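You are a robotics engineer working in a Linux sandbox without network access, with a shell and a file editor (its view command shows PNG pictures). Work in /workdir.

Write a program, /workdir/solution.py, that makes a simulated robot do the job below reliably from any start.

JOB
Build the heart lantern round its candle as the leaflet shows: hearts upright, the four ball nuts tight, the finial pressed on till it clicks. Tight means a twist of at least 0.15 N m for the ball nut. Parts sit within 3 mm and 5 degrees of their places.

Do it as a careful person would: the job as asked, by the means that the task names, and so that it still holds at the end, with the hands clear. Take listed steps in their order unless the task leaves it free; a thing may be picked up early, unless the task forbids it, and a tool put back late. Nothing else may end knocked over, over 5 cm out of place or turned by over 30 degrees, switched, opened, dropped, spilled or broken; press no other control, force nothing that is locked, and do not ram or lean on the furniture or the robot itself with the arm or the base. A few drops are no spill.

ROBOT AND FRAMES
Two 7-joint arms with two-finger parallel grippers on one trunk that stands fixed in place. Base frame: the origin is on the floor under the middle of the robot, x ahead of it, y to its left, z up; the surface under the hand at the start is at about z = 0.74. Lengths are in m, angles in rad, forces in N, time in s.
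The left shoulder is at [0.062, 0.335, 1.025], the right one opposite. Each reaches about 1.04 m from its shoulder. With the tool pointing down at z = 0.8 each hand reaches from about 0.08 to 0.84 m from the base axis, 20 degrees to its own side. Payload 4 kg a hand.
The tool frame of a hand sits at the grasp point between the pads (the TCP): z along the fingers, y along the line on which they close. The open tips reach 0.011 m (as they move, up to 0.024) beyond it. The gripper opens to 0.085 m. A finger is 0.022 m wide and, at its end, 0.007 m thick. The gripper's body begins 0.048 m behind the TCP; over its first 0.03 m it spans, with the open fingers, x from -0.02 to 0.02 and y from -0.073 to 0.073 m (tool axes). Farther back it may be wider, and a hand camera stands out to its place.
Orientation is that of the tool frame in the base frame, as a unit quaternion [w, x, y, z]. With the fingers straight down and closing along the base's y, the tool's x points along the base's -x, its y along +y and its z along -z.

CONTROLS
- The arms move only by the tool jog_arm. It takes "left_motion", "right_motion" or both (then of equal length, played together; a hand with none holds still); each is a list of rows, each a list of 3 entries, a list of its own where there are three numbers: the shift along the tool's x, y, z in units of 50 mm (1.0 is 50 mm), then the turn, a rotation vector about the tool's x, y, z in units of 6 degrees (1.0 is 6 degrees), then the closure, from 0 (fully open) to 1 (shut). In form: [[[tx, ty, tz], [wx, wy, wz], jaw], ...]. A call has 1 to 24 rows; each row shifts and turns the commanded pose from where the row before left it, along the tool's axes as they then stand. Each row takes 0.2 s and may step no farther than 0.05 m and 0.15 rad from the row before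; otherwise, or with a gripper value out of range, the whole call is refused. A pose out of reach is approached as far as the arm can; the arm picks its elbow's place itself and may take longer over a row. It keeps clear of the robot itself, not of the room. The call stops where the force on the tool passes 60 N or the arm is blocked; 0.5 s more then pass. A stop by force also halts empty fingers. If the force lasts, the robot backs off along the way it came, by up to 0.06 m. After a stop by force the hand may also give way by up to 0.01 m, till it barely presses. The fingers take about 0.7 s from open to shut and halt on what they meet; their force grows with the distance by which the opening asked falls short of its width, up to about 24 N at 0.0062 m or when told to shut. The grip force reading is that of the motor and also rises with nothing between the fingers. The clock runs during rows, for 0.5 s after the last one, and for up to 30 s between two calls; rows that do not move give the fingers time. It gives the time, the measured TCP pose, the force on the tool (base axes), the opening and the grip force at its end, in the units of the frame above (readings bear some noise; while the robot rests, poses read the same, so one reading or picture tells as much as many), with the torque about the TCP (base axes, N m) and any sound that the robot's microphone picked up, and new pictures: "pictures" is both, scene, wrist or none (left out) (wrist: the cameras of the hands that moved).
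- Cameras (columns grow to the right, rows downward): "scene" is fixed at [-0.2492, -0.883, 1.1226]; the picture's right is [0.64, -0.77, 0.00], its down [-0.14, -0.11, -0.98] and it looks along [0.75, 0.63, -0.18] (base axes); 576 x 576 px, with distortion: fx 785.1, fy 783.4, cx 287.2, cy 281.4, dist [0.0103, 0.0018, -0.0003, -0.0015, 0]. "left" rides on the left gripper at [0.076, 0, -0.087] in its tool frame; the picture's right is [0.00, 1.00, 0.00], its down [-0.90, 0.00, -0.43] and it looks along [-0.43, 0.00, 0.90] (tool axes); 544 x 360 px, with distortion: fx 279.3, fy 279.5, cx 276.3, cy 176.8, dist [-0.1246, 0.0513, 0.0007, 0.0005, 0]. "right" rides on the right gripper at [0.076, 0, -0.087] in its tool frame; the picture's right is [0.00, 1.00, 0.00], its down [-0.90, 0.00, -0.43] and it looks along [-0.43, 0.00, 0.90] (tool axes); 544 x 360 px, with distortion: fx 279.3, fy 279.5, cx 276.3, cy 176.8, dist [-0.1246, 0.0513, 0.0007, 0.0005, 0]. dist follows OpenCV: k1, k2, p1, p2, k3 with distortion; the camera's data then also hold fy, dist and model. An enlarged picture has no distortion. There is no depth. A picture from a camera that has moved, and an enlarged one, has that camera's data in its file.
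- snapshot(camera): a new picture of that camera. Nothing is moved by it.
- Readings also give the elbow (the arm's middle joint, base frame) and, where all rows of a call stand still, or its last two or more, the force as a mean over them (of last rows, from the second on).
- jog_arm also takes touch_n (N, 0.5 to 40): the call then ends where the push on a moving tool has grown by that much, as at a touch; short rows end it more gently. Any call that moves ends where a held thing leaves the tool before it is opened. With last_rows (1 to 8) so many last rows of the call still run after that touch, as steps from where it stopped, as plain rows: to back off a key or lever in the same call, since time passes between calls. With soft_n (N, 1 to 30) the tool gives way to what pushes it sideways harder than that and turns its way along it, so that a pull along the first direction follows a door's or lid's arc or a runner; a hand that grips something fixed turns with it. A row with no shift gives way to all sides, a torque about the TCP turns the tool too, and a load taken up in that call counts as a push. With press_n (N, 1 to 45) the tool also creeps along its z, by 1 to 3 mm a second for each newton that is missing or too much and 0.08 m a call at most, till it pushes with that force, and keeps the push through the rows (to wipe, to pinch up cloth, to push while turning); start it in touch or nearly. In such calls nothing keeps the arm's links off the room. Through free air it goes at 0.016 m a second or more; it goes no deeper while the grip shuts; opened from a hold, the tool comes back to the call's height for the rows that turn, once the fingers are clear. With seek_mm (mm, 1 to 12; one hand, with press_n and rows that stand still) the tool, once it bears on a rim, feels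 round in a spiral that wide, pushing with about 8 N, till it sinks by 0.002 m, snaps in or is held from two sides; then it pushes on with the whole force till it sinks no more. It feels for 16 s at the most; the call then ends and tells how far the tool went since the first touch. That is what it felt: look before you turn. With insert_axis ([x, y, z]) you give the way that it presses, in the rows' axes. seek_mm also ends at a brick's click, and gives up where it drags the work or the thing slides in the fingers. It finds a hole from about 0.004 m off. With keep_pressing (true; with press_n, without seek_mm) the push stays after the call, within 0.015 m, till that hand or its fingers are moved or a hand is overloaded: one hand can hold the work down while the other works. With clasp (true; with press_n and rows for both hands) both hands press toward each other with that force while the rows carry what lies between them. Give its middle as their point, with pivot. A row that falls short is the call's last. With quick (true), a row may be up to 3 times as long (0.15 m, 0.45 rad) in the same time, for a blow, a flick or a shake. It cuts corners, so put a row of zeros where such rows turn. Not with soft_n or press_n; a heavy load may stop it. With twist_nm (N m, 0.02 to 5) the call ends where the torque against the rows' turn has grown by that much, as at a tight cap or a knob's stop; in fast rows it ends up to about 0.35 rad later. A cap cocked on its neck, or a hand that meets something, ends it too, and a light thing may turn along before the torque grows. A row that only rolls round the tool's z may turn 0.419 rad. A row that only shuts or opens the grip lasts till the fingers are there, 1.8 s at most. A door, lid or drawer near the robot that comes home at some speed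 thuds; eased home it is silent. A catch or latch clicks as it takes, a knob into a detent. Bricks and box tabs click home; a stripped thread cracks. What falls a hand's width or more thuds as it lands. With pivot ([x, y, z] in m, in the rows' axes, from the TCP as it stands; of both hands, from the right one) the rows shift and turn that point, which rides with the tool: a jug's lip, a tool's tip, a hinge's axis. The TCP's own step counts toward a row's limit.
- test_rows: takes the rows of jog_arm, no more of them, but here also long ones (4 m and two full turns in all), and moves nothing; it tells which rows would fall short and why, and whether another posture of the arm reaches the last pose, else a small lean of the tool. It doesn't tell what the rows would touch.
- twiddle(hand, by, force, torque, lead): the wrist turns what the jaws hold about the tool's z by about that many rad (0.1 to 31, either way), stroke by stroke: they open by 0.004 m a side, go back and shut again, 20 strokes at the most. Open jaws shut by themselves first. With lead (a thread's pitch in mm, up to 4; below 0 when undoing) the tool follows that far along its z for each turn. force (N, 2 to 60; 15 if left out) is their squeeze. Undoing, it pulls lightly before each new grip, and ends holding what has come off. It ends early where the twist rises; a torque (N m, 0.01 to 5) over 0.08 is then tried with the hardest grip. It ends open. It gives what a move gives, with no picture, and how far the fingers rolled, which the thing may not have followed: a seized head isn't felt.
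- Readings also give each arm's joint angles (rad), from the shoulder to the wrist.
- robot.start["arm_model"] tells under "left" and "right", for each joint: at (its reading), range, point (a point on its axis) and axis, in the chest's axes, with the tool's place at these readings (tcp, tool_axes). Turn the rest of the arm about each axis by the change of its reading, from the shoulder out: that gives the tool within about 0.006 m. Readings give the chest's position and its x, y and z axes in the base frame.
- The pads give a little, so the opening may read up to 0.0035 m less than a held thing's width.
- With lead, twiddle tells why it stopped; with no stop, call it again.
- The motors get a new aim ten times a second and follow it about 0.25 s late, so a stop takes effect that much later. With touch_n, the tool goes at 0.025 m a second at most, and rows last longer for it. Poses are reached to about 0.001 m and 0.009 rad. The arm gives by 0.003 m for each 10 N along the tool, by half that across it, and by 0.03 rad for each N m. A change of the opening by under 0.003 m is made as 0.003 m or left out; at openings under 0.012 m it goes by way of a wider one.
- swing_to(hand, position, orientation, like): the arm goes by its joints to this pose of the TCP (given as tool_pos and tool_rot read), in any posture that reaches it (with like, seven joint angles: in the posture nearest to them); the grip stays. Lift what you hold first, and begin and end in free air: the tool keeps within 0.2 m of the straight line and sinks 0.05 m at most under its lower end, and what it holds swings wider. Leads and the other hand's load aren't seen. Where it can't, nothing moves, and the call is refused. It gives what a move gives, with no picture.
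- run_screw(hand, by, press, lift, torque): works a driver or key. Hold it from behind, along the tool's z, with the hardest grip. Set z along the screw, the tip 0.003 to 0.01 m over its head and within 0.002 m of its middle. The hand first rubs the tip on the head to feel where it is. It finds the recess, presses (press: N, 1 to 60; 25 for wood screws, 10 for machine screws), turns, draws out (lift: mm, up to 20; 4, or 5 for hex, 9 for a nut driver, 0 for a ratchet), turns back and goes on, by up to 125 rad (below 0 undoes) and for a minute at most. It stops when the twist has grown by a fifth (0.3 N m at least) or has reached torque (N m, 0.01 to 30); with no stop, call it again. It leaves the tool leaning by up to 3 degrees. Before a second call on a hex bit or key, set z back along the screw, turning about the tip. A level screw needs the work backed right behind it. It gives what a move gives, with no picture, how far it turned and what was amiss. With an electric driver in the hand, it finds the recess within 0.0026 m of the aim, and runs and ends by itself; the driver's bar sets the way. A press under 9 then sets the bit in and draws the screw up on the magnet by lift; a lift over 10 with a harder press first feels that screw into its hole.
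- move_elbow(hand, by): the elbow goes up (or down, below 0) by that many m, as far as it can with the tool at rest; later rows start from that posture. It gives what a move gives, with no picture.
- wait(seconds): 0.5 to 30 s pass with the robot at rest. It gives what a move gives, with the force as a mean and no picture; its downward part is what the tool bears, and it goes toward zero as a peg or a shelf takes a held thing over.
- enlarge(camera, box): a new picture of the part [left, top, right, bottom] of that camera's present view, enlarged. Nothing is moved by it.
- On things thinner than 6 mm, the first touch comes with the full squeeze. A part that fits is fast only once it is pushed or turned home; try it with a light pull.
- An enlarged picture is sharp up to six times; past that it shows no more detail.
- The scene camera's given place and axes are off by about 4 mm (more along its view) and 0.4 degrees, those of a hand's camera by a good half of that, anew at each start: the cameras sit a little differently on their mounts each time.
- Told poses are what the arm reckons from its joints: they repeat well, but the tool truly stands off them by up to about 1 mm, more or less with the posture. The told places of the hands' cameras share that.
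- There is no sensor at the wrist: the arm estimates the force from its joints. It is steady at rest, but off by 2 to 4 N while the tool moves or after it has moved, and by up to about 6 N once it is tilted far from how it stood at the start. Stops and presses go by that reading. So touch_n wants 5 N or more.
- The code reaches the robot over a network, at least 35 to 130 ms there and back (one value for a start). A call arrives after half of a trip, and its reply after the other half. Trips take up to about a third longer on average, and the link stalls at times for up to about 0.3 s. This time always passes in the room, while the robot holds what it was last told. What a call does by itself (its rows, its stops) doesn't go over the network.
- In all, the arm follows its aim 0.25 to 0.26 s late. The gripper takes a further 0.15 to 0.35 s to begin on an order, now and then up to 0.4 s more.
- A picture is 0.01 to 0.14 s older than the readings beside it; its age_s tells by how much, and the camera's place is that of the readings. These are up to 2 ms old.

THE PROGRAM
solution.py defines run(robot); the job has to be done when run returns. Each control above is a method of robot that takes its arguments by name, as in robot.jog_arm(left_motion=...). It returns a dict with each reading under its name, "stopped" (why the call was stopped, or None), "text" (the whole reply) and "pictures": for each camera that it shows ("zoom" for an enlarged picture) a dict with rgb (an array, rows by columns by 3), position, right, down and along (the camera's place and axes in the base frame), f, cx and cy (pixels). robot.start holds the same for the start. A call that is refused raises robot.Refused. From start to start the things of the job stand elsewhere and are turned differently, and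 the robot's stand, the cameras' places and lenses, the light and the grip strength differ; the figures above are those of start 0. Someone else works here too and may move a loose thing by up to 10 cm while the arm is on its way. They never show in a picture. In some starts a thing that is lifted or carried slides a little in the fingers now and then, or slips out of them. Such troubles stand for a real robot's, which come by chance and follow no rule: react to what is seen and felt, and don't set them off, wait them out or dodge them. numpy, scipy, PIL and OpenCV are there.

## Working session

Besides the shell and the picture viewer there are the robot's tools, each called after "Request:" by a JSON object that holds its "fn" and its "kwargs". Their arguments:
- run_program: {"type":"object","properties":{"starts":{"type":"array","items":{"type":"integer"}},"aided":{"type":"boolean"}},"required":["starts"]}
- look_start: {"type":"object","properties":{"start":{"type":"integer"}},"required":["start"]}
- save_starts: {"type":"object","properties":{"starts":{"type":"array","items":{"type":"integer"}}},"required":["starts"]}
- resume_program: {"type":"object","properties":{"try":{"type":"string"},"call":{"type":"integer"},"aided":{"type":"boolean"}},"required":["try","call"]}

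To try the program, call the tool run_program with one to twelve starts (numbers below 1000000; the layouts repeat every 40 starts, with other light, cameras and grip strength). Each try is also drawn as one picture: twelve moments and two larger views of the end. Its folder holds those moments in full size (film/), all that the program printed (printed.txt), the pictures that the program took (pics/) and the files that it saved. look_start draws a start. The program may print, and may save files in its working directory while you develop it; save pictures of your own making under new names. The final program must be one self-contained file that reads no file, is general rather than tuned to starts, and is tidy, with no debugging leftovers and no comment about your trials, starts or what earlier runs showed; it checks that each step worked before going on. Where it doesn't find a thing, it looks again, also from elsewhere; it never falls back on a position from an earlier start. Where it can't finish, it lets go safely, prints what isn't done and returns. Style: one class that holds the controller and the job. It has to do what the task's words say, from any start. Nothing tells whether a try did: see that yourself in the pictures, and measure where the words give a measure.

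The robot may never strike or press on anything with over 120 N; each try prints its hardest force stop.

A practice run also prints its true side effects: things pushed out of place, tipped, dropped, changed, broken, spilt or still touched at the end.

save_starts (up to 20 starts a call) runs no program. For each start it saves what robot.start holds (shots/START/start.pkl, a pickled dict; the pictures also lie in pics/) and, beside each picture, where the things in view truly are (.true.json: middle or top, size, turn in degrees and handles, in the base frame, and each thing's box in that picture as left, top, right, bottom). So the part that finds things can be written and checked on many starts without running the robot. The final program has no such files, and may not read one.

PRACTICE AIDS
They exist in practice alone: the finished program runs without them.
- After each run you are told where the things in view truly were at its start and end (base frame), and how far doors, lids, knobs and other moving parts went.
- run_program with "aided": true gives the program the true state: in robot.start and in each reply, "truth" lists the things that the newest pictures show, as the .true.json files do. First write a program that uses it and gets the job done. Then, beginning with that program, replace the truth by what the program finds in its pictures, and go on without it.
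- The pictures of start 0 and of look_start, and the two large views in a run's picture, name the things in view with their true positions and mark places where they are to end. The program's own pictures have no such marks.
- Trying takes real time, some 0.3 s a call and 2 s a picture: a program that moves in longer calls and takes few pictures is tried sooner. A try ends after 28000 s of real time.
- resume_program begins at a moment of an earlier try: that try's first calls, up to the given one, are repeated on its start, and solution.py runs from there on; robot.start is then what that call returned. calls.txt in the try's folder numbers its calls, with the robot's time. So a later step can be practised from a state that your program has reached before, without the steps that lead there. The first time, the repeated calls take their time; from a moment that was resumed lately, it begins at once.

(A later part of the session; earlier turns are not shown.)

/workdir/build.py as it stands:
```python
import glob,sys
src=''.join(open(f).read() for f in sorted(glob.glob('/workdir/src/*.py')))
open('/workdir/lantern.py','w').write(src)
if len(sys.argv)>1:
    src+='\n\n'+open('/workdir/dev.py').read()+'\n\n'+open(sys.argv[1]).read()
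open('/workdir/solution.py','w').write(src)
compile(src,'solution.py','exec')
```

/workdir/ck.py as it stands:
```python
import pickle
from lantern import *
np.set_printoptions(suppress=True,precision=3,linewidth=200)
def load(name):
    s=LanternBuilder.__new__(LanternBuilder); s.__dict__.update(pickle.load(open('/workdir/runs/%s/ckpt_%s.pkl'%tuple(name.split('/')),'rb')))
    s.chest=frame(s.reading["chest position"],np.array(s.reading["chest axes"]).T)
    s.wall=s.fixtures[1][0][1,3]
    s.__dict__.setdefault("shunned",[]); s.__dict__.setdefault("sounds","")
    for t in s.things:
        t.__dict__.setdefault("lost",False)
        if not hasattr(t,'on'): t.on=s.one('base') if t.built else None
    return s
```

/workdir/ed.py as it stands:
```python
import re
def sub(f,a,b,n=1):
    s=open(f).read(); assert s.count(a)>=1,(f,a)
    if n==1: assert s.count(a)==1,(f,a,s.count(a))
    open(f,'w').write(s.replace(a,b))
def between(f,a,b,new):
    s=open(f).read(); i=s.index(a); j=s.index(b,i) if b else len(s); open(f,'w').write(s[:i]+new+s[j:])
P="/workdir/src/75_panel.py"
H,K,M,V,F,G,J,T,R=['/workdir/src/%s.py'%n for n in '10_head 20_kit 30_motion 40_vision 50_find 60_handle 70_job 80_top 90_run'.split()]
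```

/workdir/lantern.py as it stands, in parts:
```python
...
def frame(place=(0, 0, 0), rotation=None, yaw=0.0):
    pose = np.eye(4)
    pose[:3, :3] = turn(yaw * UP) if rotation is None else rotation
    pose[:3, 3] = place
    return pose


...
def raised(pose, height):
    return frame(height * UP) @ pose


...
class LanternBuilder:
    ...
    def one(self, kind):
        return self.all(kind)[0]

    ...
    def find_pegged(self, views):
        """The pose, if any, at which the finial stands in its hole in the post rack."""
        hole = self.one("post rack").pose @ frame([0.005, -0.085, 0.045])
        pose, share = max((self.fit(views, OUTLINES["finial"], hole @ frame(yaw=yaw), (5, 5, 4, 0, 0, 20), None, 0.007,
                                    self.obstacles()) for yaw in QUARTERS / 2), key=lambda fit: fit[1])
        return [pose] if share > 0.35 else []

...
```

Request:
{"fn": "run_program", "kwargs": {"starts": [35,36,215,179]}}

```text
start 35: the program ran to its end; ended at 193 s after 119 calls; force stops 0; side effects: none; picture: runs/056_start35/film.png
truly, at the start (base frame, m): lantern base middle [0.588, 0.049, 0.749], turned 125.0 degrees; corner post middle [0.654, 0.424, 0.821], turned -95.0 degrees; red heart panel middle [0.676, -0.239, 0.807], turned -100.0 degrees; corner post middle [0.649, 0.367, 0.821], turned -95.0 degrees; pink heart panel middle [0.654, -0.365, 0.807], turned -100.0 degrees; corner post middle [0.644, 0.309, 0.821], turned -95.0 degrees; red heart panel middle [0.6, -0.356, 0.807], turned -100.0 degrees; corner post middle [0.638, 0.251, 0.821], turned -95.0 degrees; pink heart panel middle [0.622, -0.23, 0.807], turned -100.0 degrees; gold candle cup middle [0.552, 0.346, 0.769], turned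 -95.0 degrees; battery pillar candle middle [0.559, 0.426, 0.799], turned -95.0 degrees; lantern roof middle [0.481, -0.269, 0.787], turned -100.0 degrees; ball nut middle [0.492, 0.453, 0.766], turned 110.0 degrees; ball nut middle [0.359, 0.234, 0.751], turned 6.0 degrees; ball nut middle [0.422, 0.216, 0.75], turned -108.0 degrees; ball nut middle [0.357, 0.461, 0.751], turned 36.0 degrees
truly, at the end (base frame, m): lantern base middle [0.5, 0.001, 0.749], turned 90.0 degrees; corner post middle [0.654, 0.424, 0.821], turned -95.0 degrees; red heart panel middle [0.676, -0.239, 0.807], turned -100.0 degrees; corner post middle [0.649, 0.367, 0.821], turned -95.0 degrees; pink heart panel middle [0.654, -0.365, 0.807], turned -100.0 degrees; corner post middle [0.644, 0.309, 0.821], turned -95.0 degrees; red heart panel middle [0.6, -0.356, 0.807], turned -100.0 degrees; corner post middle [0.638, 0.251, 0.821], turned -95.0 degrees; pink heart panel middle [0.622, -0.23, 0.807], turned -100.0 degrees; gold candle cup middle [0.552, 0.346, 0.769], turned -95.0 degrees; battery pillar candle middle [0.559, 0.426, 0.799], turned -95.0 degrees; lantern roof middle [0.502, 0.0, 0.775], turned -90.0 degrees; ball nut middle [0.492, 0.453, 0.766], turned 110.0 degrees; ball nut middle [0.359, 0.234, 0.751], turned 6.0 degrees; ball nut middle [0.422, 0.216, 0.75], turned -108.0 degrees; ball nut middle [0.357, 0.461, 0.751], turned 36.0 degrees
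1.4,785.5) y84.2 t16.8 d [ 0.8 -0.1  0.4] q0.47
  fit17 sight #69 (540.8,261.4,786.8) y85.1 t22.4 d [ 1.6 -0.1  1.7] q0.41
  RECOVERED finial #48-69 (541.8,259.0,779.4) y76.6 t0.0 -> (539.2,261.5,785.1) y85.4 t0.0
IN RACK (-0.2,-85.7,45.1) y90.6 t0.0
None
  #96 t156 r  (500.7,0.4,1080.2) y-0.3 t0.2 F [-0.6, -0.4, -0.7] Mz 0.07 w56.2 q0.1,-0.6    
  #97 t158 r  (450.5,-384.6,1079.8) y-0.3 t0.0 F [0.7, 1.7, -1.0] Mz -0.09 w56.2 q0.3,0.2    
  #98 t162 l  (539.2,262.0,1080.2) y-94.1 t0.2 F [-0.4, 0.9, 0.1] Mz 0.02 w24.6 q-0.0,1.5    
  #99 t164 l  (539.7,261.5,851.5) y-94.1 t0.2 F [1.2, -0.7, 0.3] Mz 0.06 w24.6 q-0.0,1.5    
  fit21 spot #100 (539.1,262.3,785.1) y87.5 t0.0 d [-0.1 -0.   0. ] q0.65
  #101 t166 l  (538.9,262.5,821.3) y-92.4 t0.1 F [0.4, -0.4, 0.7] Mz 0.13 w24.6 q-0.0,1.5    
  #102 t168 l  (539.0,262.6,791.8) y-92.4 t0.1 F [0.7, 1.1, -0.5] Mz 0.18 w24.6 q-0.0,1.5  {'touch_n': 8.0}  
  #103 t169 l  (539.0,262.6,791.9) y-92.4 t0.1 F [0.5, 1.0, -0.2] Mz 0.17 w13.7 q-0.0,1.5    
  #104 t170 l  (539.1,262.4,803.5) y-92.4 t0.2 F [0.6, 0.8, -1.4] Mz -0.02 w13.7 q-0.0,1.5    
  #105 t172 l  (538.8,263.0,923.7) y-92.4 t0.1 F [0.7, -1.0, -0.2] Mz -0.11 w13.7 q0.0,1.5    
  #106 t174 l  (501.1,1.0,923.5) y-90.2 t0.6 F [0.0, 0.3, 0.7] Mz -0.02 w13.7 q-0.0,0.9    
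  #107 t176 l  (501.7,1.5,864.3) y-90.3 t0.3 F [-0.5, 0.3, 0.9] Mz 0.01 w13.7 q-0.0,0.9    
  fit22 spot #108 (501.7,0.1,758.0) y-0.2 t0.0 d [-0.   0.3  0. ] q1.00
  fit23 sight #109 (501.3,2.3,855.6) y89.3 t0.6 d [-0.3  1.2 -1.2] q1.00
  fit24 sight #109 (501.6,0.9,856.7) y89.6 t1.2 d [-0.   0.2 -0.1] q1.00
  #110 t177 l  (502.7,-1.5,863.8) y-89.8 t0.5 F [-0.6, 0.7, 0.1] Mz -0.02 w13.7 q-0.0,0.9    
  fit25 sight #111 (502.3,-1.1,856.2) y89.7 t0.4 d [ 0.1 -0.2  0.1] q1.00
  fit26 sight #111 (502.3,-0.9,856.1) y89.7 t0.2 d [ 0.  -0.7  0.6] q1.00
  #112 t179 l  (502.2,-0.4,843.3) y-89.8 t0.5 F [0.4, 0.2, 0.3] Mz 0.2 w13.7 q-0.0,0.9    
  #113 t181 l  (502.6,-0.6,829.7) y-89.8 t0.5 F [-0.5, -0.5, 1.8] Mz -0.02 w13.7 q-0.0,0.9  {'touch_n': 6} STOP 5: touch 
  #114 t183 l  (502.7,-0.8,828.4) y-89.8 t0.3 F [-5.1, 3.2, 18.0] Mz 0.06 w13.7 q-0.0,0.9  {'press_n': 18}  {'heard': 'snap'}
  #115 t184 l  (502.6,-0.4,828.4) y-89.8 t0.3 F [-4.6, 2.4, 15.1] Mz 0.02 w13.7 q-0.0,0.9    
  #116 t186 l  (502.6,-0.1,828.2) y-89.8 t0.4 F [-0.7, -0.7, 0.6] Mz 0.04 w29.6 q-0.0,0.9    
  #117 t187 l  (502.1,-1.3,870.4) y-89.8 t0.3 F [-1.3, -0.2, -1.1] Mz 0.0 w29.6 q-0.0,0.9    
True
== CKPT end call 119 t 192.8 real 191

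start 36: the program crashed; ended at 79 s after 48 calls; force stops 0; side effects: none; picture: runs/056_start36/film.png
truly, at the start (base frame, m): lantern base middle [0.702, -0.073, 0.749], turned -101.0 degrees; corner post middle [0.745, 0.355, 0.821], turned -91.0 degrees; red heart panel middle [0.773, -0.351, 0.807], turned -102.0 degrees; corner post middle [0.744, 0.297, 0.821], turned -91.0 degrees; pink heart panel middle [0.746, -0.476, 0.807], turned -102.0 degrees; corner post middle [0.743, 0.239, 0.821], turned -91.0 degrees; red heart panel middle [0.692, -0.465, 0.807], turned -102.0 degrees; corner post middle [0.742, 0.181, 0.821], turned -91.0 degrees; pink heart panel middle [0.719, -0.34, 0.807], turned -102.0 degrees; gold candle cup middle [0.649, 0.27, 0.769], turned -91.0 degrees; battery pillar candle middle [0.65, 0.35, 0.799], turned -91.0 degrees; lantern roof middle [0.577, -0.374, 0.787], turned -102.0 degrees; ball nut middle [0.595, 0.046, 0.751], turned 92.0 degrees; ball nut middle [0.548, 0.041, 0.751], turned -89.0 degrees; ball nut middle [0.588, 0.326, 0.766], turned -123.0 degrees; ball nut middle [0.68, 0.156, 0.766], turned -96.0 degrees
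truly, at the end (base frame, m): lantern base middle [0.702, -0.073, 0.749], turned -101.0 degrees; corner post middle [0.745, 0.355, 0.821], turned -91.0 degrees; red heart panel middle [0.773, -0.351, 0.807], turned -102.0 degrees; corner post middle [0.744, 0.297, 0.821], turned -91.0 degrees; pink heart panel middle [0.746, -0.476, 0.807], turned -102.0 degrees; corner post middle [0.743, 0.239, 0.821], turned -91.0 degrees; red heart panel middle [0.692, -0.465, 0.807], turned -102.0 degrees; corner post middle [0.742, 0.181, 0.821], turned -91.0 degrees; pink heart panel middle [0.719, -0.34, 0.807], turned -102.0 degrees; gold candle cup middle [0.649, 0.27, 0.769], turned -91.0 degrees; battery pillar candle middle [0.65, 0.35, 0.799], turned -91.0 degrees; lantern roof middle [0.577, -0.374, 0.787], turned -102.0 degrees; ball nut middle [0.595, 0.046, 0.751], turned 92.0 degrees; ball nut middle [0.548, 0.041, 0.751], turned -89.0 degrees; ball nut middle [0.588, 0.326, 0.766], turned -123.0 degrees; ball nut middle [0.68, 0.156, 0.766], turned -96.0 degrees
  fit1 sight #22 (644.0,185.9,785.0) y-2.0 t0.0 d [0. 0. 0.] q0.00
  fit2 sight #22 (644.0,185.9,785.0) y43.0 t0.0 d [0. 0. 0.] q0.00
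  fit3 sight #22 (644.0,185.9,785.0) y88.0 t0.0 d [0. 0. 0.] q0.00
  fit4 sight #22 (644.0,185.9,785.0) y133.0 t0.0 d [0. 0. 0.] q0.00
FINIAL (700.0,71.0,747.0) y-90.0 t87.7
Traceback (most recent call last):
  File "solution.py", line 2270, in run
    print('ASIDE',s.attempt(lambda:s.put_aside(t)),s.ncall)
                  ~~~~~~~~~^^^^^^^^^^^^^^^^^^^^^^^
  File "solution.py", line 2073, in attempt
    return action()
  File "solution.py", line 2270, in <lambda>
    print('ASIDE',s.attempt(lambda:s.put_aside(t)),s.ncall)
                                   ~~~~~~~~~~~^^^
  File "solution.py", line 1552, in put_aside
    return self.shift(thing, self.spreads(thing, STANCES.get(kind, frame()), self.holds(thing)))
                             ~~~~~~~~~~~~^^^^^^^^^^^^^^^^^^^^^^^^^^^^^^^^^^^^^^^^^^^^^^^^^^^^^^
  File "solution.py", line 1562, in spreads
    for _, place in zip(range(10), self.free_places(thing, hand)):
                    ~~~^^^^^^^^^^^^^^^^^^^^^^^^^^^^^^^^^^^^^^^^^^
  File "solution.py", line 1494, in free_places
    places = places[level & (self.crowding(places) < -0.02) & (places[:, 2] < TABLE + 0.02)]
                             ~~~~~~~~~~~~~^^^^^^^^
  File "solution.py", line 1485, in crowding
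    way = np.min([distance(points, pose, solid) for pose in self.drag_path()], 0)
                                                            ~~~~~~~~~~~~~~^^
  File "solution.py", line 1478, in drag_path
    return [frame(start[:3, 3] + part * (self.site - start)[:3, 3], yaw=(1 - part) * yaw_of(start))
                                         ^^^^^^^^^
AttributeError: 'Dev' object has no attribute 'site'

start 215: the program crashed; ended at 84 s after 50 calls; force stops 0; side effects: none; picture: runs/056_start215/film.png
truly, at the start (base frame, m): lantern base middle [0.568, -0.031, 0.749], turned -11.0 degrees; corner post middle [0.731, 0.362, 0.821], turned -93.0 degrees; red heart panel middle [0.715, -0.252, 0.807], turned -84.0 degrees; corner post middle [0.727, 0.304, 0.821], turned -93.0 degrees; pink heart panel middle [0.729, -0.379, 0.807], turned -84.0 degrees; corner post middle [0.724, 0.246, 0.821], turned -93.0 degrees; red heart panel middle [0.674, -0.385, 0.807], turned -84.0 degrees; corner post middle [0.72, 0.188, 0.821], turned -93.0 degrees; pink heart panel middle [0.66, -0.258, 0.807], turned -84.0 degrees; gold candle cup middle [0.631, 0.281, 0.769], turned -93.0 degrees; battery pillar candle middle [0.635, 0.361, 0.799], turned -93.0 degrees; lantern roof middle [0.536, -0.336, 0.787], turned -84.0 degrees; ball nut middle [0.688, 0.434, 0.751], turned -110.0 degrees; ball nut middle [0.41, 0.363, 0.751], turned -154.0 degrees; ball nut middle [0.687, 0.341, 0.766], turned -154.0 degrees; ball nut middle [0.477, 0.096, 0.751], turned 168.0 degrees
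truly, at the end (base frame, m): lantern base middle [0.568, -0.031, 0.749], turned -11.0 degrees; corner post middle [0.731, 0.362, 0.821], turned -93.0 degrees; red heart panel middle [0.715, -0.252, 0.807], turned -84.0 degrees; corner post middle [0.727, 0.304, 0.821], turned -93.0 degrees; pink heart panel middle [0.729, -0.379, 0.807], turned -84.0 degrees; corner post middle [0.724, 0.246, 0.821], turned -93.0 degrees; red heart panel middle [0.674, -0.385, 0.807], turned -84.0 degrees; corner post middle [0.72, 0.188, 0.821], turned -93.0 degrees; pink heart panel middle [0.66, -0.258, 0.807], turned -84.0 degrees; gold candle cup middle [0.631, 0.281, 0.769], turned -93.0 degrees; battery pillar candle middle [0.635, 0.361, 0.799], turned -93.0 degrees; lantern roof middle [0.536, -0.336, 0.787], turned -84.0 degrees; ball nut middle [0.688, 0.434, 0.751], turned -110.0 degrees; ball nut middle [0.41, 0.363, 0.751], turned -154.0 degrees; ball nut middle [0.687, 0.341, 0.766], turned -154.0 degrees; ball nut middle [0.477, 0.096, 0.751], turned 168.0 degrees
  fit1 sight #22 (625.1,195.9,785.0) y-4.0 t0.0 d [0. 0. 0.] q0.00
  fit2 sight #22 (625.1,195.9,785.0) y41.0 t0.0 d [0. 0. 0.] q0.00
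  fit3 sight #22 (625.1,195.9,785.0) y86.0 t0.0 d [0. 0. 0.] q0.00
  fit4 sight #22 (625.1,195.9,785.0) y131.0 t0.0 d [0. 0. 0.] q0.00
FINIAL (722.0,-115.0,747.0) y-80.0 t87.7
Traceback (most recent call last):
  File "solution.py", line 2270, in run
    print('ASIDE',s.attempt(lambda:s.put_aside(t)),s.ncall)
                  ~~~~~~~~~^^^^^^^^^^^^^^^^^^^^^^^
  File "solution.py", line 2073, in attempt
    return action()
  File "solution.py", line 2270, in <lambda>
    print('ASIDE',s.attempt(lambda:s.put_aside(t)),s.ncall)
                                   ~~~~~~~~~~~^^^
  File "solution.py", line 1552, in put_aside
    return self.shift(thing, self.spreads(thing, STANCES.get(kind, frame()), self.holds(thing)))
                             ~~~~~~~~~~~~^^^^^^^^^^^^^^^^^^^^^^^^^^^^^^^^^^^^^^^^^^^^^^^^^^^^^^
  File "solution.py", line 1562, in spreads
    for _, place in zip(range(10), self.free_places(thing, hand)):
                    ~~~^^^^^^^^^^^^^^^^^^^^^^^^^^^^^^^^^^^^^^^^^^
  File "solution.py", line 1494, in free_places
    places = places[level & (self.crowding(places) < -0.02) & (places[:, 2] < TABLE + 0.02)]
                             ~~~~~~~~~~~~~^^^^^^^^
  File "solution.py", line 1485, in crowding
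    way = np.min([distance(points, pose, solid) for pose in self.drag_path()], 0)
                                                            ~~~~~~~~~~~~~~^^
  File "solution.py", line 1478, in drag_path
    return [frame(start[:3, 3] + part * (self.site - start)[:3, 3], yaw=(1 - part) * yaw_of(start))
                                         ^^^^^^^^^
AttributeError: 'Dev' object has no attribute 'site'

start 179: the program crashed; ended at 78 s after 48 calls; force stops 0; side effects: none; picture: runs/056_start179/film.png
truly, at the start (base frame, m): lantern base middle [0.598, -0.151, 0.749], turned 107.0 degrees; corner post middle [0.679, 0.327, 0.821], turned -92.0 degrees; red heart panel middle [0.712, -0.342, 0.807], turned -79.0 degrees; corner post middle [0.677, 0.269, 0.821], turned -92.0 degrees; pink heart panel middle [0.736, -0.468, 0.807], turned -79.0 degrees; corner post middle [0.676, 0.211, 0.821], turned -92.0 degrees; red heart panel middle [0.682, -0.478, 0.807], turned -79.0 degrees; corner post middle [0.674, 0.153, 0.821], turned -92.0 degrees; pink heart panel middle [0.658, -0.352, 0.807], turned -79.0 degrees; gold candle cup middle [0.581, 0.243, 0.769], turned -92.0 degrees; battery pillar candle middle [0.511, 0.006, 0.784], turned -160.0 degrees; lantern roof middle [0.54, -0.44, 0.787], turned -79.0 degrees; ball nut middle [0.408, 0.278, 0.751], turned -2.0 degrees; ball nut middle [0.588, 0.002, 0.751], turned -40.0 degrees; ball nut middle [0.435, 0.101, 0.751], turned 134.0 degrees; ball nut middle [0.636, 0.37, 0.751], turned -48.0 degrees
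truly, at the end (base frame, m): lantern base middle [0.598, -0.151, 0.749], turned 107.0 degrees; corner post middle [0.679, 0.327, 0.821], turned -92.0 degrees; red heart panel middle [0.712, -0.342, 0.807], turned -79.0 degrees; corner post middle [0.677, 0.269, 0.821], turned -92.0 degrees; pink heart panel middle [0.736, -0.468, 0.807], turned -79.0 degrees; corner post middle [0.676, 0.211, 0.821], turned -92.0 degrees; red heart panel middle [0.682, -0.478, 0.807], turned -79.0 degrees; corner post middle [0.674, 0.153, 0.821], turned -92.0 degrees; pink heart panel middle [0.658, -0.352, 0.807], turned -79.0 degrees; gold candle cup middle [0.581, 0.243, 0.769], turned -92.0 degrees; battery pillar candle middle [0.511, 0.006, 0.784], turned -160.0 degrees; lantern roof middle [0.54, -0.44, 0.787], turned -79.0 degrees; ball nut middle [0.408, 0.278, 0.751], turned -2.0 degrees; ball nut middle [0.588, 0.002, 0.751], turned -40.0 degrees; ball nut middle [0.435, 0.101, 0.751], turned 134.0 degrees; ball nut middle [0.636, 0.37, 0.751], turned -48.0 degrees
  fit1 sight #21 (582.0,155.9,785.0) y-2.0 t0.0 d [0. 0. 0.] q0.00
  fit2 sight #21 (582.0,155.9,785.0) y43.0 t0.0 d [0. 0. 0.] q0.00
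  fit3 sight #21 (582.0,155.9,785.0) y88.0 t0.0 d [0. 0. 0.] q0.00
  fit4 sight #21 (582.0,155.9,785.0) y133.0 t0.0 d [0. 0. 0.] q0.00
FINIAL (738.0,-93.0,747.0) y-90.0 t87.7
Traceback (most recent call last):
  File "solution.py", line 2270, in run
    print('ASIDE',s.attempt(lambda:s.put_aside(t)),s.ncall)
                  ~~~~~~~~~^^^^^^^^^^^^^^^^^^^^^^^
  File "solution.py", line 2073, in attempt
    return action()
  File "solution.py", line 2270, in <lambda>
    print('ASIDE',s.attempt(lambda:s.put_aside(t)),s.ncall)
                                   ~~~~~~~~~~~^^^
  File "solution.py", line 1552, in put_aside
    return self.shift(thing, self.spreads(thing, STANCES.get(kind, frame()), self.holds(thing)))
                             ~~~~~~~~~~~~^^^^^^^^^^^^^^^^^^^^^^^^^^^^^^^^^^^^^^^^^^^^^^^^^^^^^^
  File "solution.py", line 1562, in spreads
    for _, place in zip(range(10), self.free_places(thing, hand)):
                    ~~~^^^^^^^^^^^^^^^^^^^^^^^^^^^^^^^^^^^^^^^^^^
  File "solution.py", line 1494, in free_places
    places = places[level & (self.crowding(places) < -0.02) & (places[:, 2] < TABLE + 0.02)]
                             ~~~~~~~~~~~~~^^^^^^^^
  File "solution.py", line 1485, in crowding
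    way = np.min([distance(points, pose, solid) for pose in self.drag_path()], 0)
                                                            ~~~~~~~~~~~~~~^^
  File "solution.py", line 1478, in drag_path
    return [frame(start[:3, 3] + part * (self.site - start)[:3, 3], yaw=(1 - part) * yaw_of(start))
                                         ^^^^^^^^^
AttributeError: 'Dev' object has no attribute 'site'
```

```bash
cd /workdir && python3 - <<'E'
from ed import *
sub(F,"frame([0.005, -0.085, 0.045])","frame([0, -0.085, 0.045])")
sub(F,"return [pose] if share > 0.35 else []","return [raised(pose, (hole - pose)[2, 3])] if share > 0.35 else []")
s=open('x_f.py').read().replace("        print('ASIDE'","        s.site=s.one('base').pose\n        print('ASIDE'").replace("<1100","<750")
open('x_f.py','w').write(s)
E
python3 build.py x_f.py
```

```text
(no output)
```

Request:
{"fn": "run_program", "kwargs": {"starts": [36,215,179]}}

```text
start 36: the program ran to its end; ended at 285 s after 201 calls; force stops 0; side effects: none; picture: runs/057_start36/film.png
truly, at the start (base frame, m): lantern base middle [0.702, -0.073, 0.749], turned -101.0 degrees; corner post middle [0.745, 0.355, 0.821], turned -91.0 degrees; red heart panel middle [0.773, -0.351, 0.807], turned -102.0 degrees; corner post middle [0.744, 0.297, 0.821], turned -91.0 degrees; pink heart panel middle [0.746, -0.476, 0.807], turned -102.0 degrees; corner post middle [0.743, 0.239, 0.821], turned -91.0 degrees; red heart panel middle [0.692, -0.465, 0.807], turned -102.0 degrees; corner post middle [0.742, 0.181, 0.821], turned -91.0 degrees; pink heart panel middle [0.719, -0.34, 0.807], turned -102.0 degrees; gold candle cup middle [0.649, 0.27, 0.769], turned -91.0 degrees;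 battery pillar candle middle [0.65, 0.35, 0.799], turned -91.0 degrees; lantern roof middle [0.577, -0.374, 0.787], turned -102.0 degrees; ball nut middle [0.595, 0.046, 0.751], turned 92.0 degrees; ball nut middle [0.548, 0.041, 0.751], turned -89.0 degrees; ball nut middle [0.588, 0.326, 0.766], turned -123.0 degrees; ball nut middle [0.68, 0.156, 0.766], turned -96.0 degrees
truly, at the end (base frame, m): lantern base middle [0.702, -0.073, 0.749], turned -101.0 degrees; corner post middle [0.745, 0.355, 0.821], turned -91.0 degrees; red heart panel middle [0.773, -0.351, 0.807], turned -102.0 degrees; corner post middle [0.744, 0.297, 0.821], turned -91.0 degrees; pink heart panel middle [0.746, -0.476, 0.807], turned -102.0 degrees; corner post middle [0.743, 0.239, 0.821], turned -91.0 degrees; red heart panel middle [0.692, -0.465, 0.807], turned -102.0 degrees; corner post middle [0.742, 0.181, 0.821], turned -91.0 degrees; pink heart panel middle [0.719, -0.34, 0.807], turned -102.0 degrees; gold candle cup middle [0.649, 0.27, 0.769], turned -91.0 degrees; battery pillar candle middle [0.65, 0.35, 0.799], turned -91.0 degrees; lantern roof middle [0.577, -0.374, 0.787], turned -102.0 degrees; ball nut middle [0.595, 0.046, 0.751], turned 92.0 degrees; ball nut middle [0.548, 0.041, 0.751], turned -89.0 degrees; ball nut middle [0.588, 0.326, 0.766], turned -123.0 degrees; ball nut middle [0.68, 0.156, 0.766], turned -96.0 degrees
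  fit1 sight #22 (639.0,186.1,785.0) y-2.0 t0.0 d [0. 0. 0.] q0.00
  fit2 sight #22 (639.0,186.1,785.0) y43.0 t0.0 d [0. 0. 0.] q0.00
  fit3 sight #22 (639.0,186.1,785.0) y88.0 t0.0 d [0. 0. 0.] q0.00
  fit4 sight #22 (639.0,186.1,785.0) y133.0 t0.0 d [0. 0. 0.] q0.00
FINIAL (700.0,71.0,747.0) y-90.0 t87.7
ASIDE None 64
TOOK 0 -18 3 calls 8 w 0.0352 slid [-0.1  0.2  0.5] q0.82
TOOK 0 -24 3 calls 9 w 0.0352 slid [-1.3 -0.1  2. ] q0.91
TOOK 0 -12 3 calls 8 w 0.0352 slid [-0.2 -0.   0.4] q0.78
TOOK 0 -36 3 calls 9 w 0.0348 slid [-1.2  0.9  2.4] q0.97
TOOK 2 -18 3 calls 9 w 0.016 slid [ 0.9  0.3 -1.8] q0.76
TOOK 0 -18 0 calls 12 w 0.0352 slid [-1.5  0.9  0.6] q0.87
TOOK 0 -30 0 calls 8 w 0.0348 slid [-1.6  0.5  1.4] q0.93
TOOK 1 -18 0 calls 10 w 0.0456 slid [0.9 0.3 0.3] q0.85
== CKPT end call 201 t 284.7 real 307

start 215: the program ran to its end; ended at 298 s after 201 calls; force stops 0; side effects: none; picture: runs/057_start215/film.png
truly, at the start (base frame, m): lantern base middle [0.568, -0.031, 0.749], turned -11.0 degrees; corner post middle [0.731, 0.362, 0.821], turned -93.0 degrees; red heart panel middle [0.715, -0.252, 0.807], turned -84.0 degrees; corner post middle [0.727, 0.304, 0.821], turned -93.0 degrees; pink heart panel middle [0.729, -0.379, 0.807], turned -84.0 degrees; corner post middle [0.724, 0.246, 0.821], turned -93.0 degrees; red heart panel middle [0.674, -0.385, 0.807], turned -84.0 degrees; corner post middle [0.72, 0.188, 0.821], turned -93.0 degrees; pink heart panel middle [0.66, -0.258, 0.807], turned -84.0 degrees; gold candle cup middle [0.631, 0.281, 0.769], turned -93.0 degrees; battery pillar candle middle [0.635, 0.361, 0.799], turned -93.0 degrees; lantern roof middle [0.536, -0.336, 0.787], turned -84.0 degrees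; ball nut middle [0.688, 0.434, 0.751], turned -110.0 degrees; ball nut middle [0.41, 0.363, 0.751], turned -154.0 degrees; ball nut middle [0.687, 0.341, 0.766], turned -154.0 degrees; ball nut middle [0.477, 0.096, 0.751], turned 168.0 degrees
truly, at the end (base frame, m): lantern base middle [0.568, -0.031, 0.749], turned -11.0 degrees; corner post middle [0.731, 0.362, 0.821], turned -93.0 degrees; red heart panel middle [0.715, -0.252, 0.807], turned -84.0 degrees; corner post middle [0.727, 0.304, 0.821], turned -93.0 degrees; pink heart panel middle [0.729, -0.379, 0.807], turned -84.0 degrees; corner post middle [0.724, 0.246, 0.821], turned -93.0 degrees; red heart panel middle [0.674, -0.385, 0.807], turned -84.0 degrees; corner post middle [0.72, 0.188, 0.821], turned -93.0 degrees; pink heart panel middle [0.66, -0.258, 0.807], turned -84.0 degrees; gold candle cup middle [0.631, 0.281, 0.769], turned -93.0 degrees; battery pillar candle middle [0.636, 0.361, 0.799], turned -93.0 degrees; lantern roof middle [0.536, -0.336, 0.787], turned -84.0 degrees; ball nut middle [0.688, 0.434, 0.751], turned -110.0 degrees; ball nut middle [0.41, 0.363, 0.751], turned -154.0 degrees; ball nut middle [0.687, 0.342, 0.766], turned -154.0 degrees; ball nut middle [0.477, 0.096, 0.751], turned 168.0 degrees
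  fit1 sight #22 (620.1,196.2,785.0) y-4.0 t0.0 d [0. 0. 0.] q0.00
  fit2 sight #22 (620.1,196.2,785.0) y41.0 t0.0 d [0. 0. 0.] q0.00
  fit3 sight #22 (620.1,196.2,785.0) y86.0 t0.0 d [0. 0. 0.] q0.00
  fit4 sight #22 (620.1,196.2,785.0) y131.0 t0.0 d [0. 0. 0.] q0.00
FINIAL (722.0,-115.0,747.0) y-80.0 t87.7
ASIDE None 63
TOOK 0 -18 3 calls 10 w 0.0352 slid [-0.  -0.5  0.7] q0.83
TOOK 0 -24 3 calls 8 w 0.0352 slid [-1.1 -0.5  2.2] q0.90
TOOK 0 -12 3 calls 8 w 0.0352 slid [ 0.1 -0.2  0.4] q0.80
TOOK 0 -36 3 calls 8 w 0.0348 slid [-0.7  0.2  1.2] q0.98
TOOK 2 -18 3 calls 9 w 0.016 slid [ 1.3  0.2 -2.2] q0.68
TOOK 0 -18 0 calls 13 w 0.0352 slid [-0.6 -0.1  0.4] q0.95
TOOK 0 -30 0 calls 8 w 0.0352 slid [-1.  0.  1.] q0.99
TOOK 1 -18 0 calls 9 w 0.0456 slid [ 1.6 -1.  -0. ] q0.89
== CKPT end call 201 t 298.3 real 313

start 179: the program ran to its end; ended at 321 s after 219 calls; force stops 0; side effects: none; picture: runs/057_start179/film.png
truly, at the start (base frame, m): lantern base middle [0.598, -0.151, 0.749], turned 107.0 degrees; corner post middle [0.679, 0.327, 0.821], turned -92.0 degrees; red heart panel middle [0.712, -0.342, 0.807], turned -79.0 degrees; corner post middle [0.677, 0.269, 0.821], turned -92.0 degrees; pink heart panel middle [0.736, -0.468, 0.807], turned -79.0 degrees; corner post middle [0.676, 0.211, 0.821], turned -92.0 degrees; red heart panel middle [0.682, -0.478, 0.807], turned -79.0 degrees; corner post middle [0.674, 0.153, 0.821], turned -92.0 degrees; pink heart panel middle [0.658, -0.352, 0.807], turned -79.0 degrees; gold candle cup middle [0.581, 0.243, 0.769], turned -92.0 degrees; battery pillar candle middle [0.511, 0.006, 0.784], turned -160.0 degrees; lantern roof middle [0.54, -0.44, 0.787], turned -79.0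 degrees; ball nut middle [0.408, 0.278, 0.751], turned -2.0 degrees; ball nut middle [0.588, 0.002, 0.751], turned -40.0 degrees; ball nut middle [0.435, 0.101, 0.751], turned 134.0 degrees; ball nut middle [0.636, 0.37, 0.751], turned -48.0 degrees
truly, at the end (base frame, m): lantern base middle [0.598, -0.151, 0.749], turned 107.0 degrees; corner post middle [0.679, 0.327, 0.821], turned -92.0 degrees; red heart panel middle [0.712, -0.342, 0.807], turned -79.0 degrees; corner post middle [0.677, 0.269, 0.821], turned -92.0 degrees; pink heart panel middle [0.736, -0.468, 0.807], turned -79.0 degrees; corner post middle [0.676, 0.211, 0.821], turned -92.0 degrees; red heart panel middle [0.682, -0.478, 0.807], turned -79.0 degrees; corner post middle [0.674, 0.153, 0.821], turned -92.0 degrees; pink heart panel middle [0.658, -0.352, 0.807], turned -79.0 degrees; gold candle cup middle [0.581, 0.243, 0.769], turned -92.0 degrees; battery pillar candle middle [0.511, 0.006, 0.784], turned -160.0 degrees; lantern roof middle [0.54, -0.44, 0.787], turned -79.0 degrees; ball nut middle [0.408, 0.278, 0.751], turned -2.0 degrees; ball nut middle [0.588, 0.002, 0.751], turned -40.0 degrees; ball nut middle [0.435, 0.101, 0.751], turned 134.0 degrees; ball nut middle [0.636, 0.37, 0.751], turned -48.0 degrees
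  fit1 sight #20 (577.0,156.1,785.0) y-2.0 t0.0 d [0. 0. 0.] q0.00
  fit2 sight #20 (577.0,156.1,785.0) y43.0 t0.0 d [0. 0. 0.] q0.00
  fit3 sight #20 (577.0,156.1,785.0) y88.0 t0.0 d [0. 0. 0.] q0.00
  fit4 sight #20 (577.0,156.1,785.0) y133.0 t0.0 d [0. 0. 0.] q0.00
FINIAL (738.0,-93.0,747.0) y-90.0 t87.7
ASIDE None 62
TOOK 0 -18 3 calls 8 w 0.0353 slid [-0.7  0.4  1.2] q0.80
TOOK 0 -24 3 calls 8 w 0.0353 slid [-0.8  0.6  1.9] q0.86
TOOK 0 -12 3 calls 8 w 0.0353 slid [-0.3 -0.9  0.8] q0.80
TOOK 0 -36 3 calls 8 w 0.0353 slid [-1.5 -0.5  1.8] q0.97
TOOK 2 -18 3 calls 9 w 0.0158 slid [ 0.3 -0.  -0.8] q0.74
TOOK 0 -18 0 calls 14 w 0.0353 slid [-0.9  0.6  1.5] q0.99
TOOK 0 -30 0 calls 9 w 0.0353 slid [-1.6  0.1  1.6] q0.98
TOOK 1 -18 0 calls 9 w 0.0459 slid [ 0.4 -0.5  1.3] q0.91
== CKPT end call 219 t 321.4 real 350
```

```bash
cd /workdir && diff runs/054_start36/solution.py final_054.py && sed -n '2028,2064p' runs/054_start36/solution.py; grep -h -E "TROUBLE|REFUSED" runs/057_*/log.txt runs/056_start35/log.txt | cut -c1-200; echo; grep -h REFUSED runs/04*/log.txt runs/05*/log.txt | cut -c1-160 | sort | uniq -c | sort -rn | head; sed -n '50,72p' runs/057_start36/log.txt | cut -c1-170
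```

```text
        return [step for step in steps if step[0] not in self.done]

    def advance(self):
        self.step, method, *arguments = self.steps()[0]
        if not any(thing.built == self.step for thing in self.things):
            method(*arguments)
        self.done.append(self.step)

    def regroup(self):
        """After trouble: lets go of what is built in, puts small things back and finds what was lost."""
        for hand, thing in self.held.items():
            if thing and (thing.built or thing.kind == "base"):
                self.release(hand)
            elif thing and (thing.kind in ("cup", "candle", "nut") or (hand, thing.kind) == ("left", "finial")
                            or thing.kind == "post" and fallen("post", thing.pose)):
                self.set_down(hand, thing.pose)
        for thing in self.things:
            if thing.lost:
                self.recover(thing)

    def attempt(self, action):
        """Does something, afresh after each trouble; gives the last trouble if it can't be done."""
        patience, trouble = 6, None
        while patience > 0:
            try:
                if trouble:
                    self.regroup()
                return action()
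            except Stuck as error:
                return error
            except (Trouble, self.robot.Refused) as error:
                patience, trouble = patience - (0.25 if isinstance(error, Slip) else 1), error
        return trouble

    def withdraw(self):
        """Puts down what the hands still hold and takes them clear."""
        for hand, thing in self.held.items():

  fit9 spot #53 (698.7,66.3,747.0) y-90.3 t87.7 d [-0.4 -0.4  0. ] q0.86
  #54 t91 l  (698.3,66.9,789.3) y-0.2 t0.2 F [0.2, -0.4, -0.6] Mz 0.03 w46.4 q-0.4,-0.5    
  #55 t93 l  (698.5,66.2,764.2) y-0.2 t0.1 F [-0.6, -0.4, 0.8] Mz -0.11 w46.4 q-0.4,-0.5  {'touch_n': 8.0}  
  #56 t94 l  (698.3,66.1,764.5) y-0.3 t0.2 F [-0.8, -0.8, 1.1] Mz -0.1 w35.2 q-0.4,-0.5    
  #57 t95 l  (698.8,66.6,776.5) y-0.2 t0.2 F [-1.1, 0.5, -0.8] Mz -0.02 w35.2 q-0.4,-0.5    
  #58 t97 l  (698.0,66.6,918.8) y-0.3 t1.0 F [-0.3, -0.1, -1.0] Mz -0.12 w35.2 q-0.4,-0.5    
  #59 t99 l  (553.9,210.2,918.0) y-14.9 t0.2 F [0.9, -0.5, 0.9] Mz -0.02 w35.2 q-0.6,-0.3    
  #60 t101 l move_elbow (554.2,209.9,918.3) y-14.9 t0.3 F [-0.7, -0.9, 0.8] Mz -0.01 w35.2 q-0.1,-0.0  {'by': 0.2}  
  #61 t103 l  (554.4,210.1,798.7) y-14.9 t0.2 F [-0.9, 0.2, 0.7] Mz -0.03 w35.2 q-0.1,-0.0    
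  #62 t104 l  (553.9,210.0,779.5) y-14.9 t0.2 F [-0.3, -0.6, 1.2] Mz -0.03 w35.2 q-0.1,-0.0  {'touch_n': 5} STOP 6: touch 
  #63 t106 l  (553.8,210.0,779.5) y-14.9 t0.2 F [0.0, -0.8, 0.6] Mz -0.03 w46.4 q-0.1,-0.0    
  #64 t107 l  (555.0,210.3,830.0) y-14.8 t0.2 F [-0.5, 0.6, -1.4] Mz -0.02 w46.4 q-0.1,-0.0    
  #65 t108 l  (554.2,210.2,840.0) y-14.9 t0.2 F [0.9, 0.0, -0.3] Mz -0.17 w46.4 q-0.1,-0.0    
  #66 t109 l  (554.9,210.7,839.7) y-14.9 t0.3 F [1.0, -0.6, 0.0] Mz -0.2 w46.4 q-0.1,-0.0    
  locate finial 0.88 (554.1,210.0,762.0) y-105.0 t87.7
  fit10 spot #67 (554.4,210.1,762.0) y-104.2 t87.7 d [0.3 0.1 0. ] q0.85
  #68 t110 l  (554.4,210.3,804.7) y-14.4 t0.1 F [0.3, 0.5, -0.6] Mz -0.11 w46.4 q-0.1,-0.0    
  #69 t112 l  (554.6,210.4,779.6) y-14.4 t0.1 F [-0.7, 0.9, -0.4] Mz -0.09 w46.4 q-0.1,-0.0  {'touch_n': 8.0}  
  #70 t114 l  (554.5,210.5,779.7) y-14.4 t0.2 F [-1.2, 0.2, -0.1] Mz -0.11 w35.2 q-0.1,-0.0    
  #71 t115 l  (554.4,210.5,791.9) y-14.4 t0.2 F [0.1, -0.7, -1.2] Mz -0.01 w35.2 q-0.1,-0.0    
  #72 t116 l  (554.3,210.7,819.9) y-14.4 t0.2 F [0.0, 0.3, -0.5] Mz -0.05 w35.2 q-0.1,-0.0    
  #73 t118 l  (554.7,210.7,819.6) y29.7 t0.2 F [0.4, 0.4, -0.4] Mz -0.2 w35.2 q0.1,-0.6    
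  #74 t119 l  (554.8,211.0,800.3) y29.7 t0.2 F [0.2, 0.9, -0.4] Mz -0.14 w35.2 q0.1,-0.6    
```

```bash
cd /workdir && cat mock.py | head -60
```

```text
import pickle,sys,traceback
from lantern import *
import ck
def brief(T): return f"({T[0,3]*1e3:.0f},{T[1,3]*1e3:.0f},{T[2,3]*1e3:.0f}) y{np.degrees(yaw_of(T)):.0f} t{np.degrees(min(tilt_of(T),np.pi-tilt_of(T))):.0f}"
class Mock(LanternBuilder):
    loud=False; want=0
    def __init__(s,name):
        s.__dict__.update(ck.load(name).__dict__); s.robot=SimpleNamespace(Refused=KeyError); s.bias={h:np.zeros(3) for h in HANDS}; s.seen=dict(s.aim); s.P=dict(s.aim); s.rows=0; s.step='x'; s.done=[]; s.notes=[]
        for h in HANDS: s.sync(h)
    def sync(s,h):
        P=s.P[h]; s.reading[h+'_tool_pos']=P[:3,3].copy(); x,y,z,w=Rotation.from_matrix(P[:3,:3]).as_quat(); s.reading[h+'_tool_rot']=[w,x,y,z]
        s.reading[h+'_joint angles']=s.posture(h,P); s.reading[h+'_elbow']=s.shoulder[h]+.4*UP
    def call(s,control,**a):
        r={'stopped':None,'heard':'snap' if 'press_n' in a else None}
        s.sounds+=r['heard'] or ''
        if control=='twiddle': r.update({'stopped':'rose to the torque','fingers rolled':a['by']}); s.reading[a['hand']+'_grip_width']=.032
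        for h in HANDS:
            for t,w,j in a.get(h+'_motion',[]):
                s.P[h]=s.P[h]@frame(np.array(t)*.05,turn(np.array(w)*6*DEG)); s.rows+=1
                q=s.posture(h,s.P[h])
                if s.slack(h,s.P[h])<-.006 or abs(q[5])<.15 or abs(q[4])>2.4 or abs(q[5])>2.08 or abs(q[3])>2.5 or abs(q[6])>2.95: print('   !!reach',h,brief(s.P[h]),q.round(2),round(s.slack(h,s.P[h]),3),[f.name for f in traceback.extract_stack()][-6:-2])
                s.reading[h+'_grip_width']=(1-j)*OPENING if j<1 else (girth(s.held[h].kind,inverse(s.held[h].grip)) if s.held[h] else s.want)
            s.sync(h)
            if s.loud and h+'_motion' in a: print('  ',h[0],brief(s.P[h]),s.posture(h,s.P[h]).round(1))
        return r
    def feel(s,hand,goal,force=8):
        t=s.held[hand]; who=sys._getframe(1).f_code.co_name
        if who=='set_on_stud': goal=raised(goal,.008)
        if who=='insert': goal=raised(goal,.002 if s.held[hand].kind=='post' else .006)
        if who=='walk_round': goal=raised(goal,.015)
        if who=='drag': goal=raised(goal,.022)
        if who=='fit_panel': goal=raised(goal,.009)
        if who=='lift_by_rim': s.want=.01
        if who=='hand_over': s.want=.013
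        s.move(hand,goal); return 0
    def plan(s,hand,thing,goals,holds=None):
        out=LanternBuilder.plan(s,hand,thing,goals,holds)
        if out[1] is not None: s.want=girth(thing.kind,out[1])-.001
        return out
    def spot(s,*a): pass
    def put_aside(s,t): s.notes.append('aside '+t.kind); LanternBuilder.put_aside(s,t)
    def meeting(s,t,h):
        p=LanternBuilder.meeting(s,t,h); print("   meet",*[brief(p@x) for x in h]); return p
    def turn_over(s,t,a,b,h):
        p=t.pose; s.picks=[]; LanternBuilder.turn_over(s,t,a,b,h); print('   turn',t.kind,round(np.degrees(tilt_of(a))),brief(p),'|',' > '.join(s.picks))
    def set_jaw(s,h,w):
        getattr(s,'picks',[]).append(f'{brief(s.aim[h])} s{s.strain(h,s.aim[h]):.2f}'); return LanternBuilder.set_jaw(s,h,w)
    def look(s,hand): return SimpleNamespace(tool=s.P[hand])
    def sight(s,hand,*a,**k): s.seen[hand]=s.P[hand]; return s.held[hand].grip,1
    def find_stud(s,hand,seat): return (s.one('base').pose@seat)[:3,3]
    def examine(s,nut):
        if not all(s.reaches('left',p) for p in s.round_views(nut)) or s.clearance(s.round_views(nut),s.body(.04),[nut])<.02: s.put_aside(nut); print('   aside')
        s.use('left')
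        for p in s.round_views(nut): s.approach('left',p)
        if not hasattr(nut,'ex'):
            nut.ex=1
            if s.tilts: t=s.tilts.pop(); nut.pose=frame([*nut.pose[:2,3],s.surface(nut.pose[:3,3])],yaw=np.random.rand()*6)@tipped(t*DEG)
if __name__=='__main__':
    for name in sys.argv[1:]:
        s=Mock(name); s.tilts=[120,130,160]; print(name)
```

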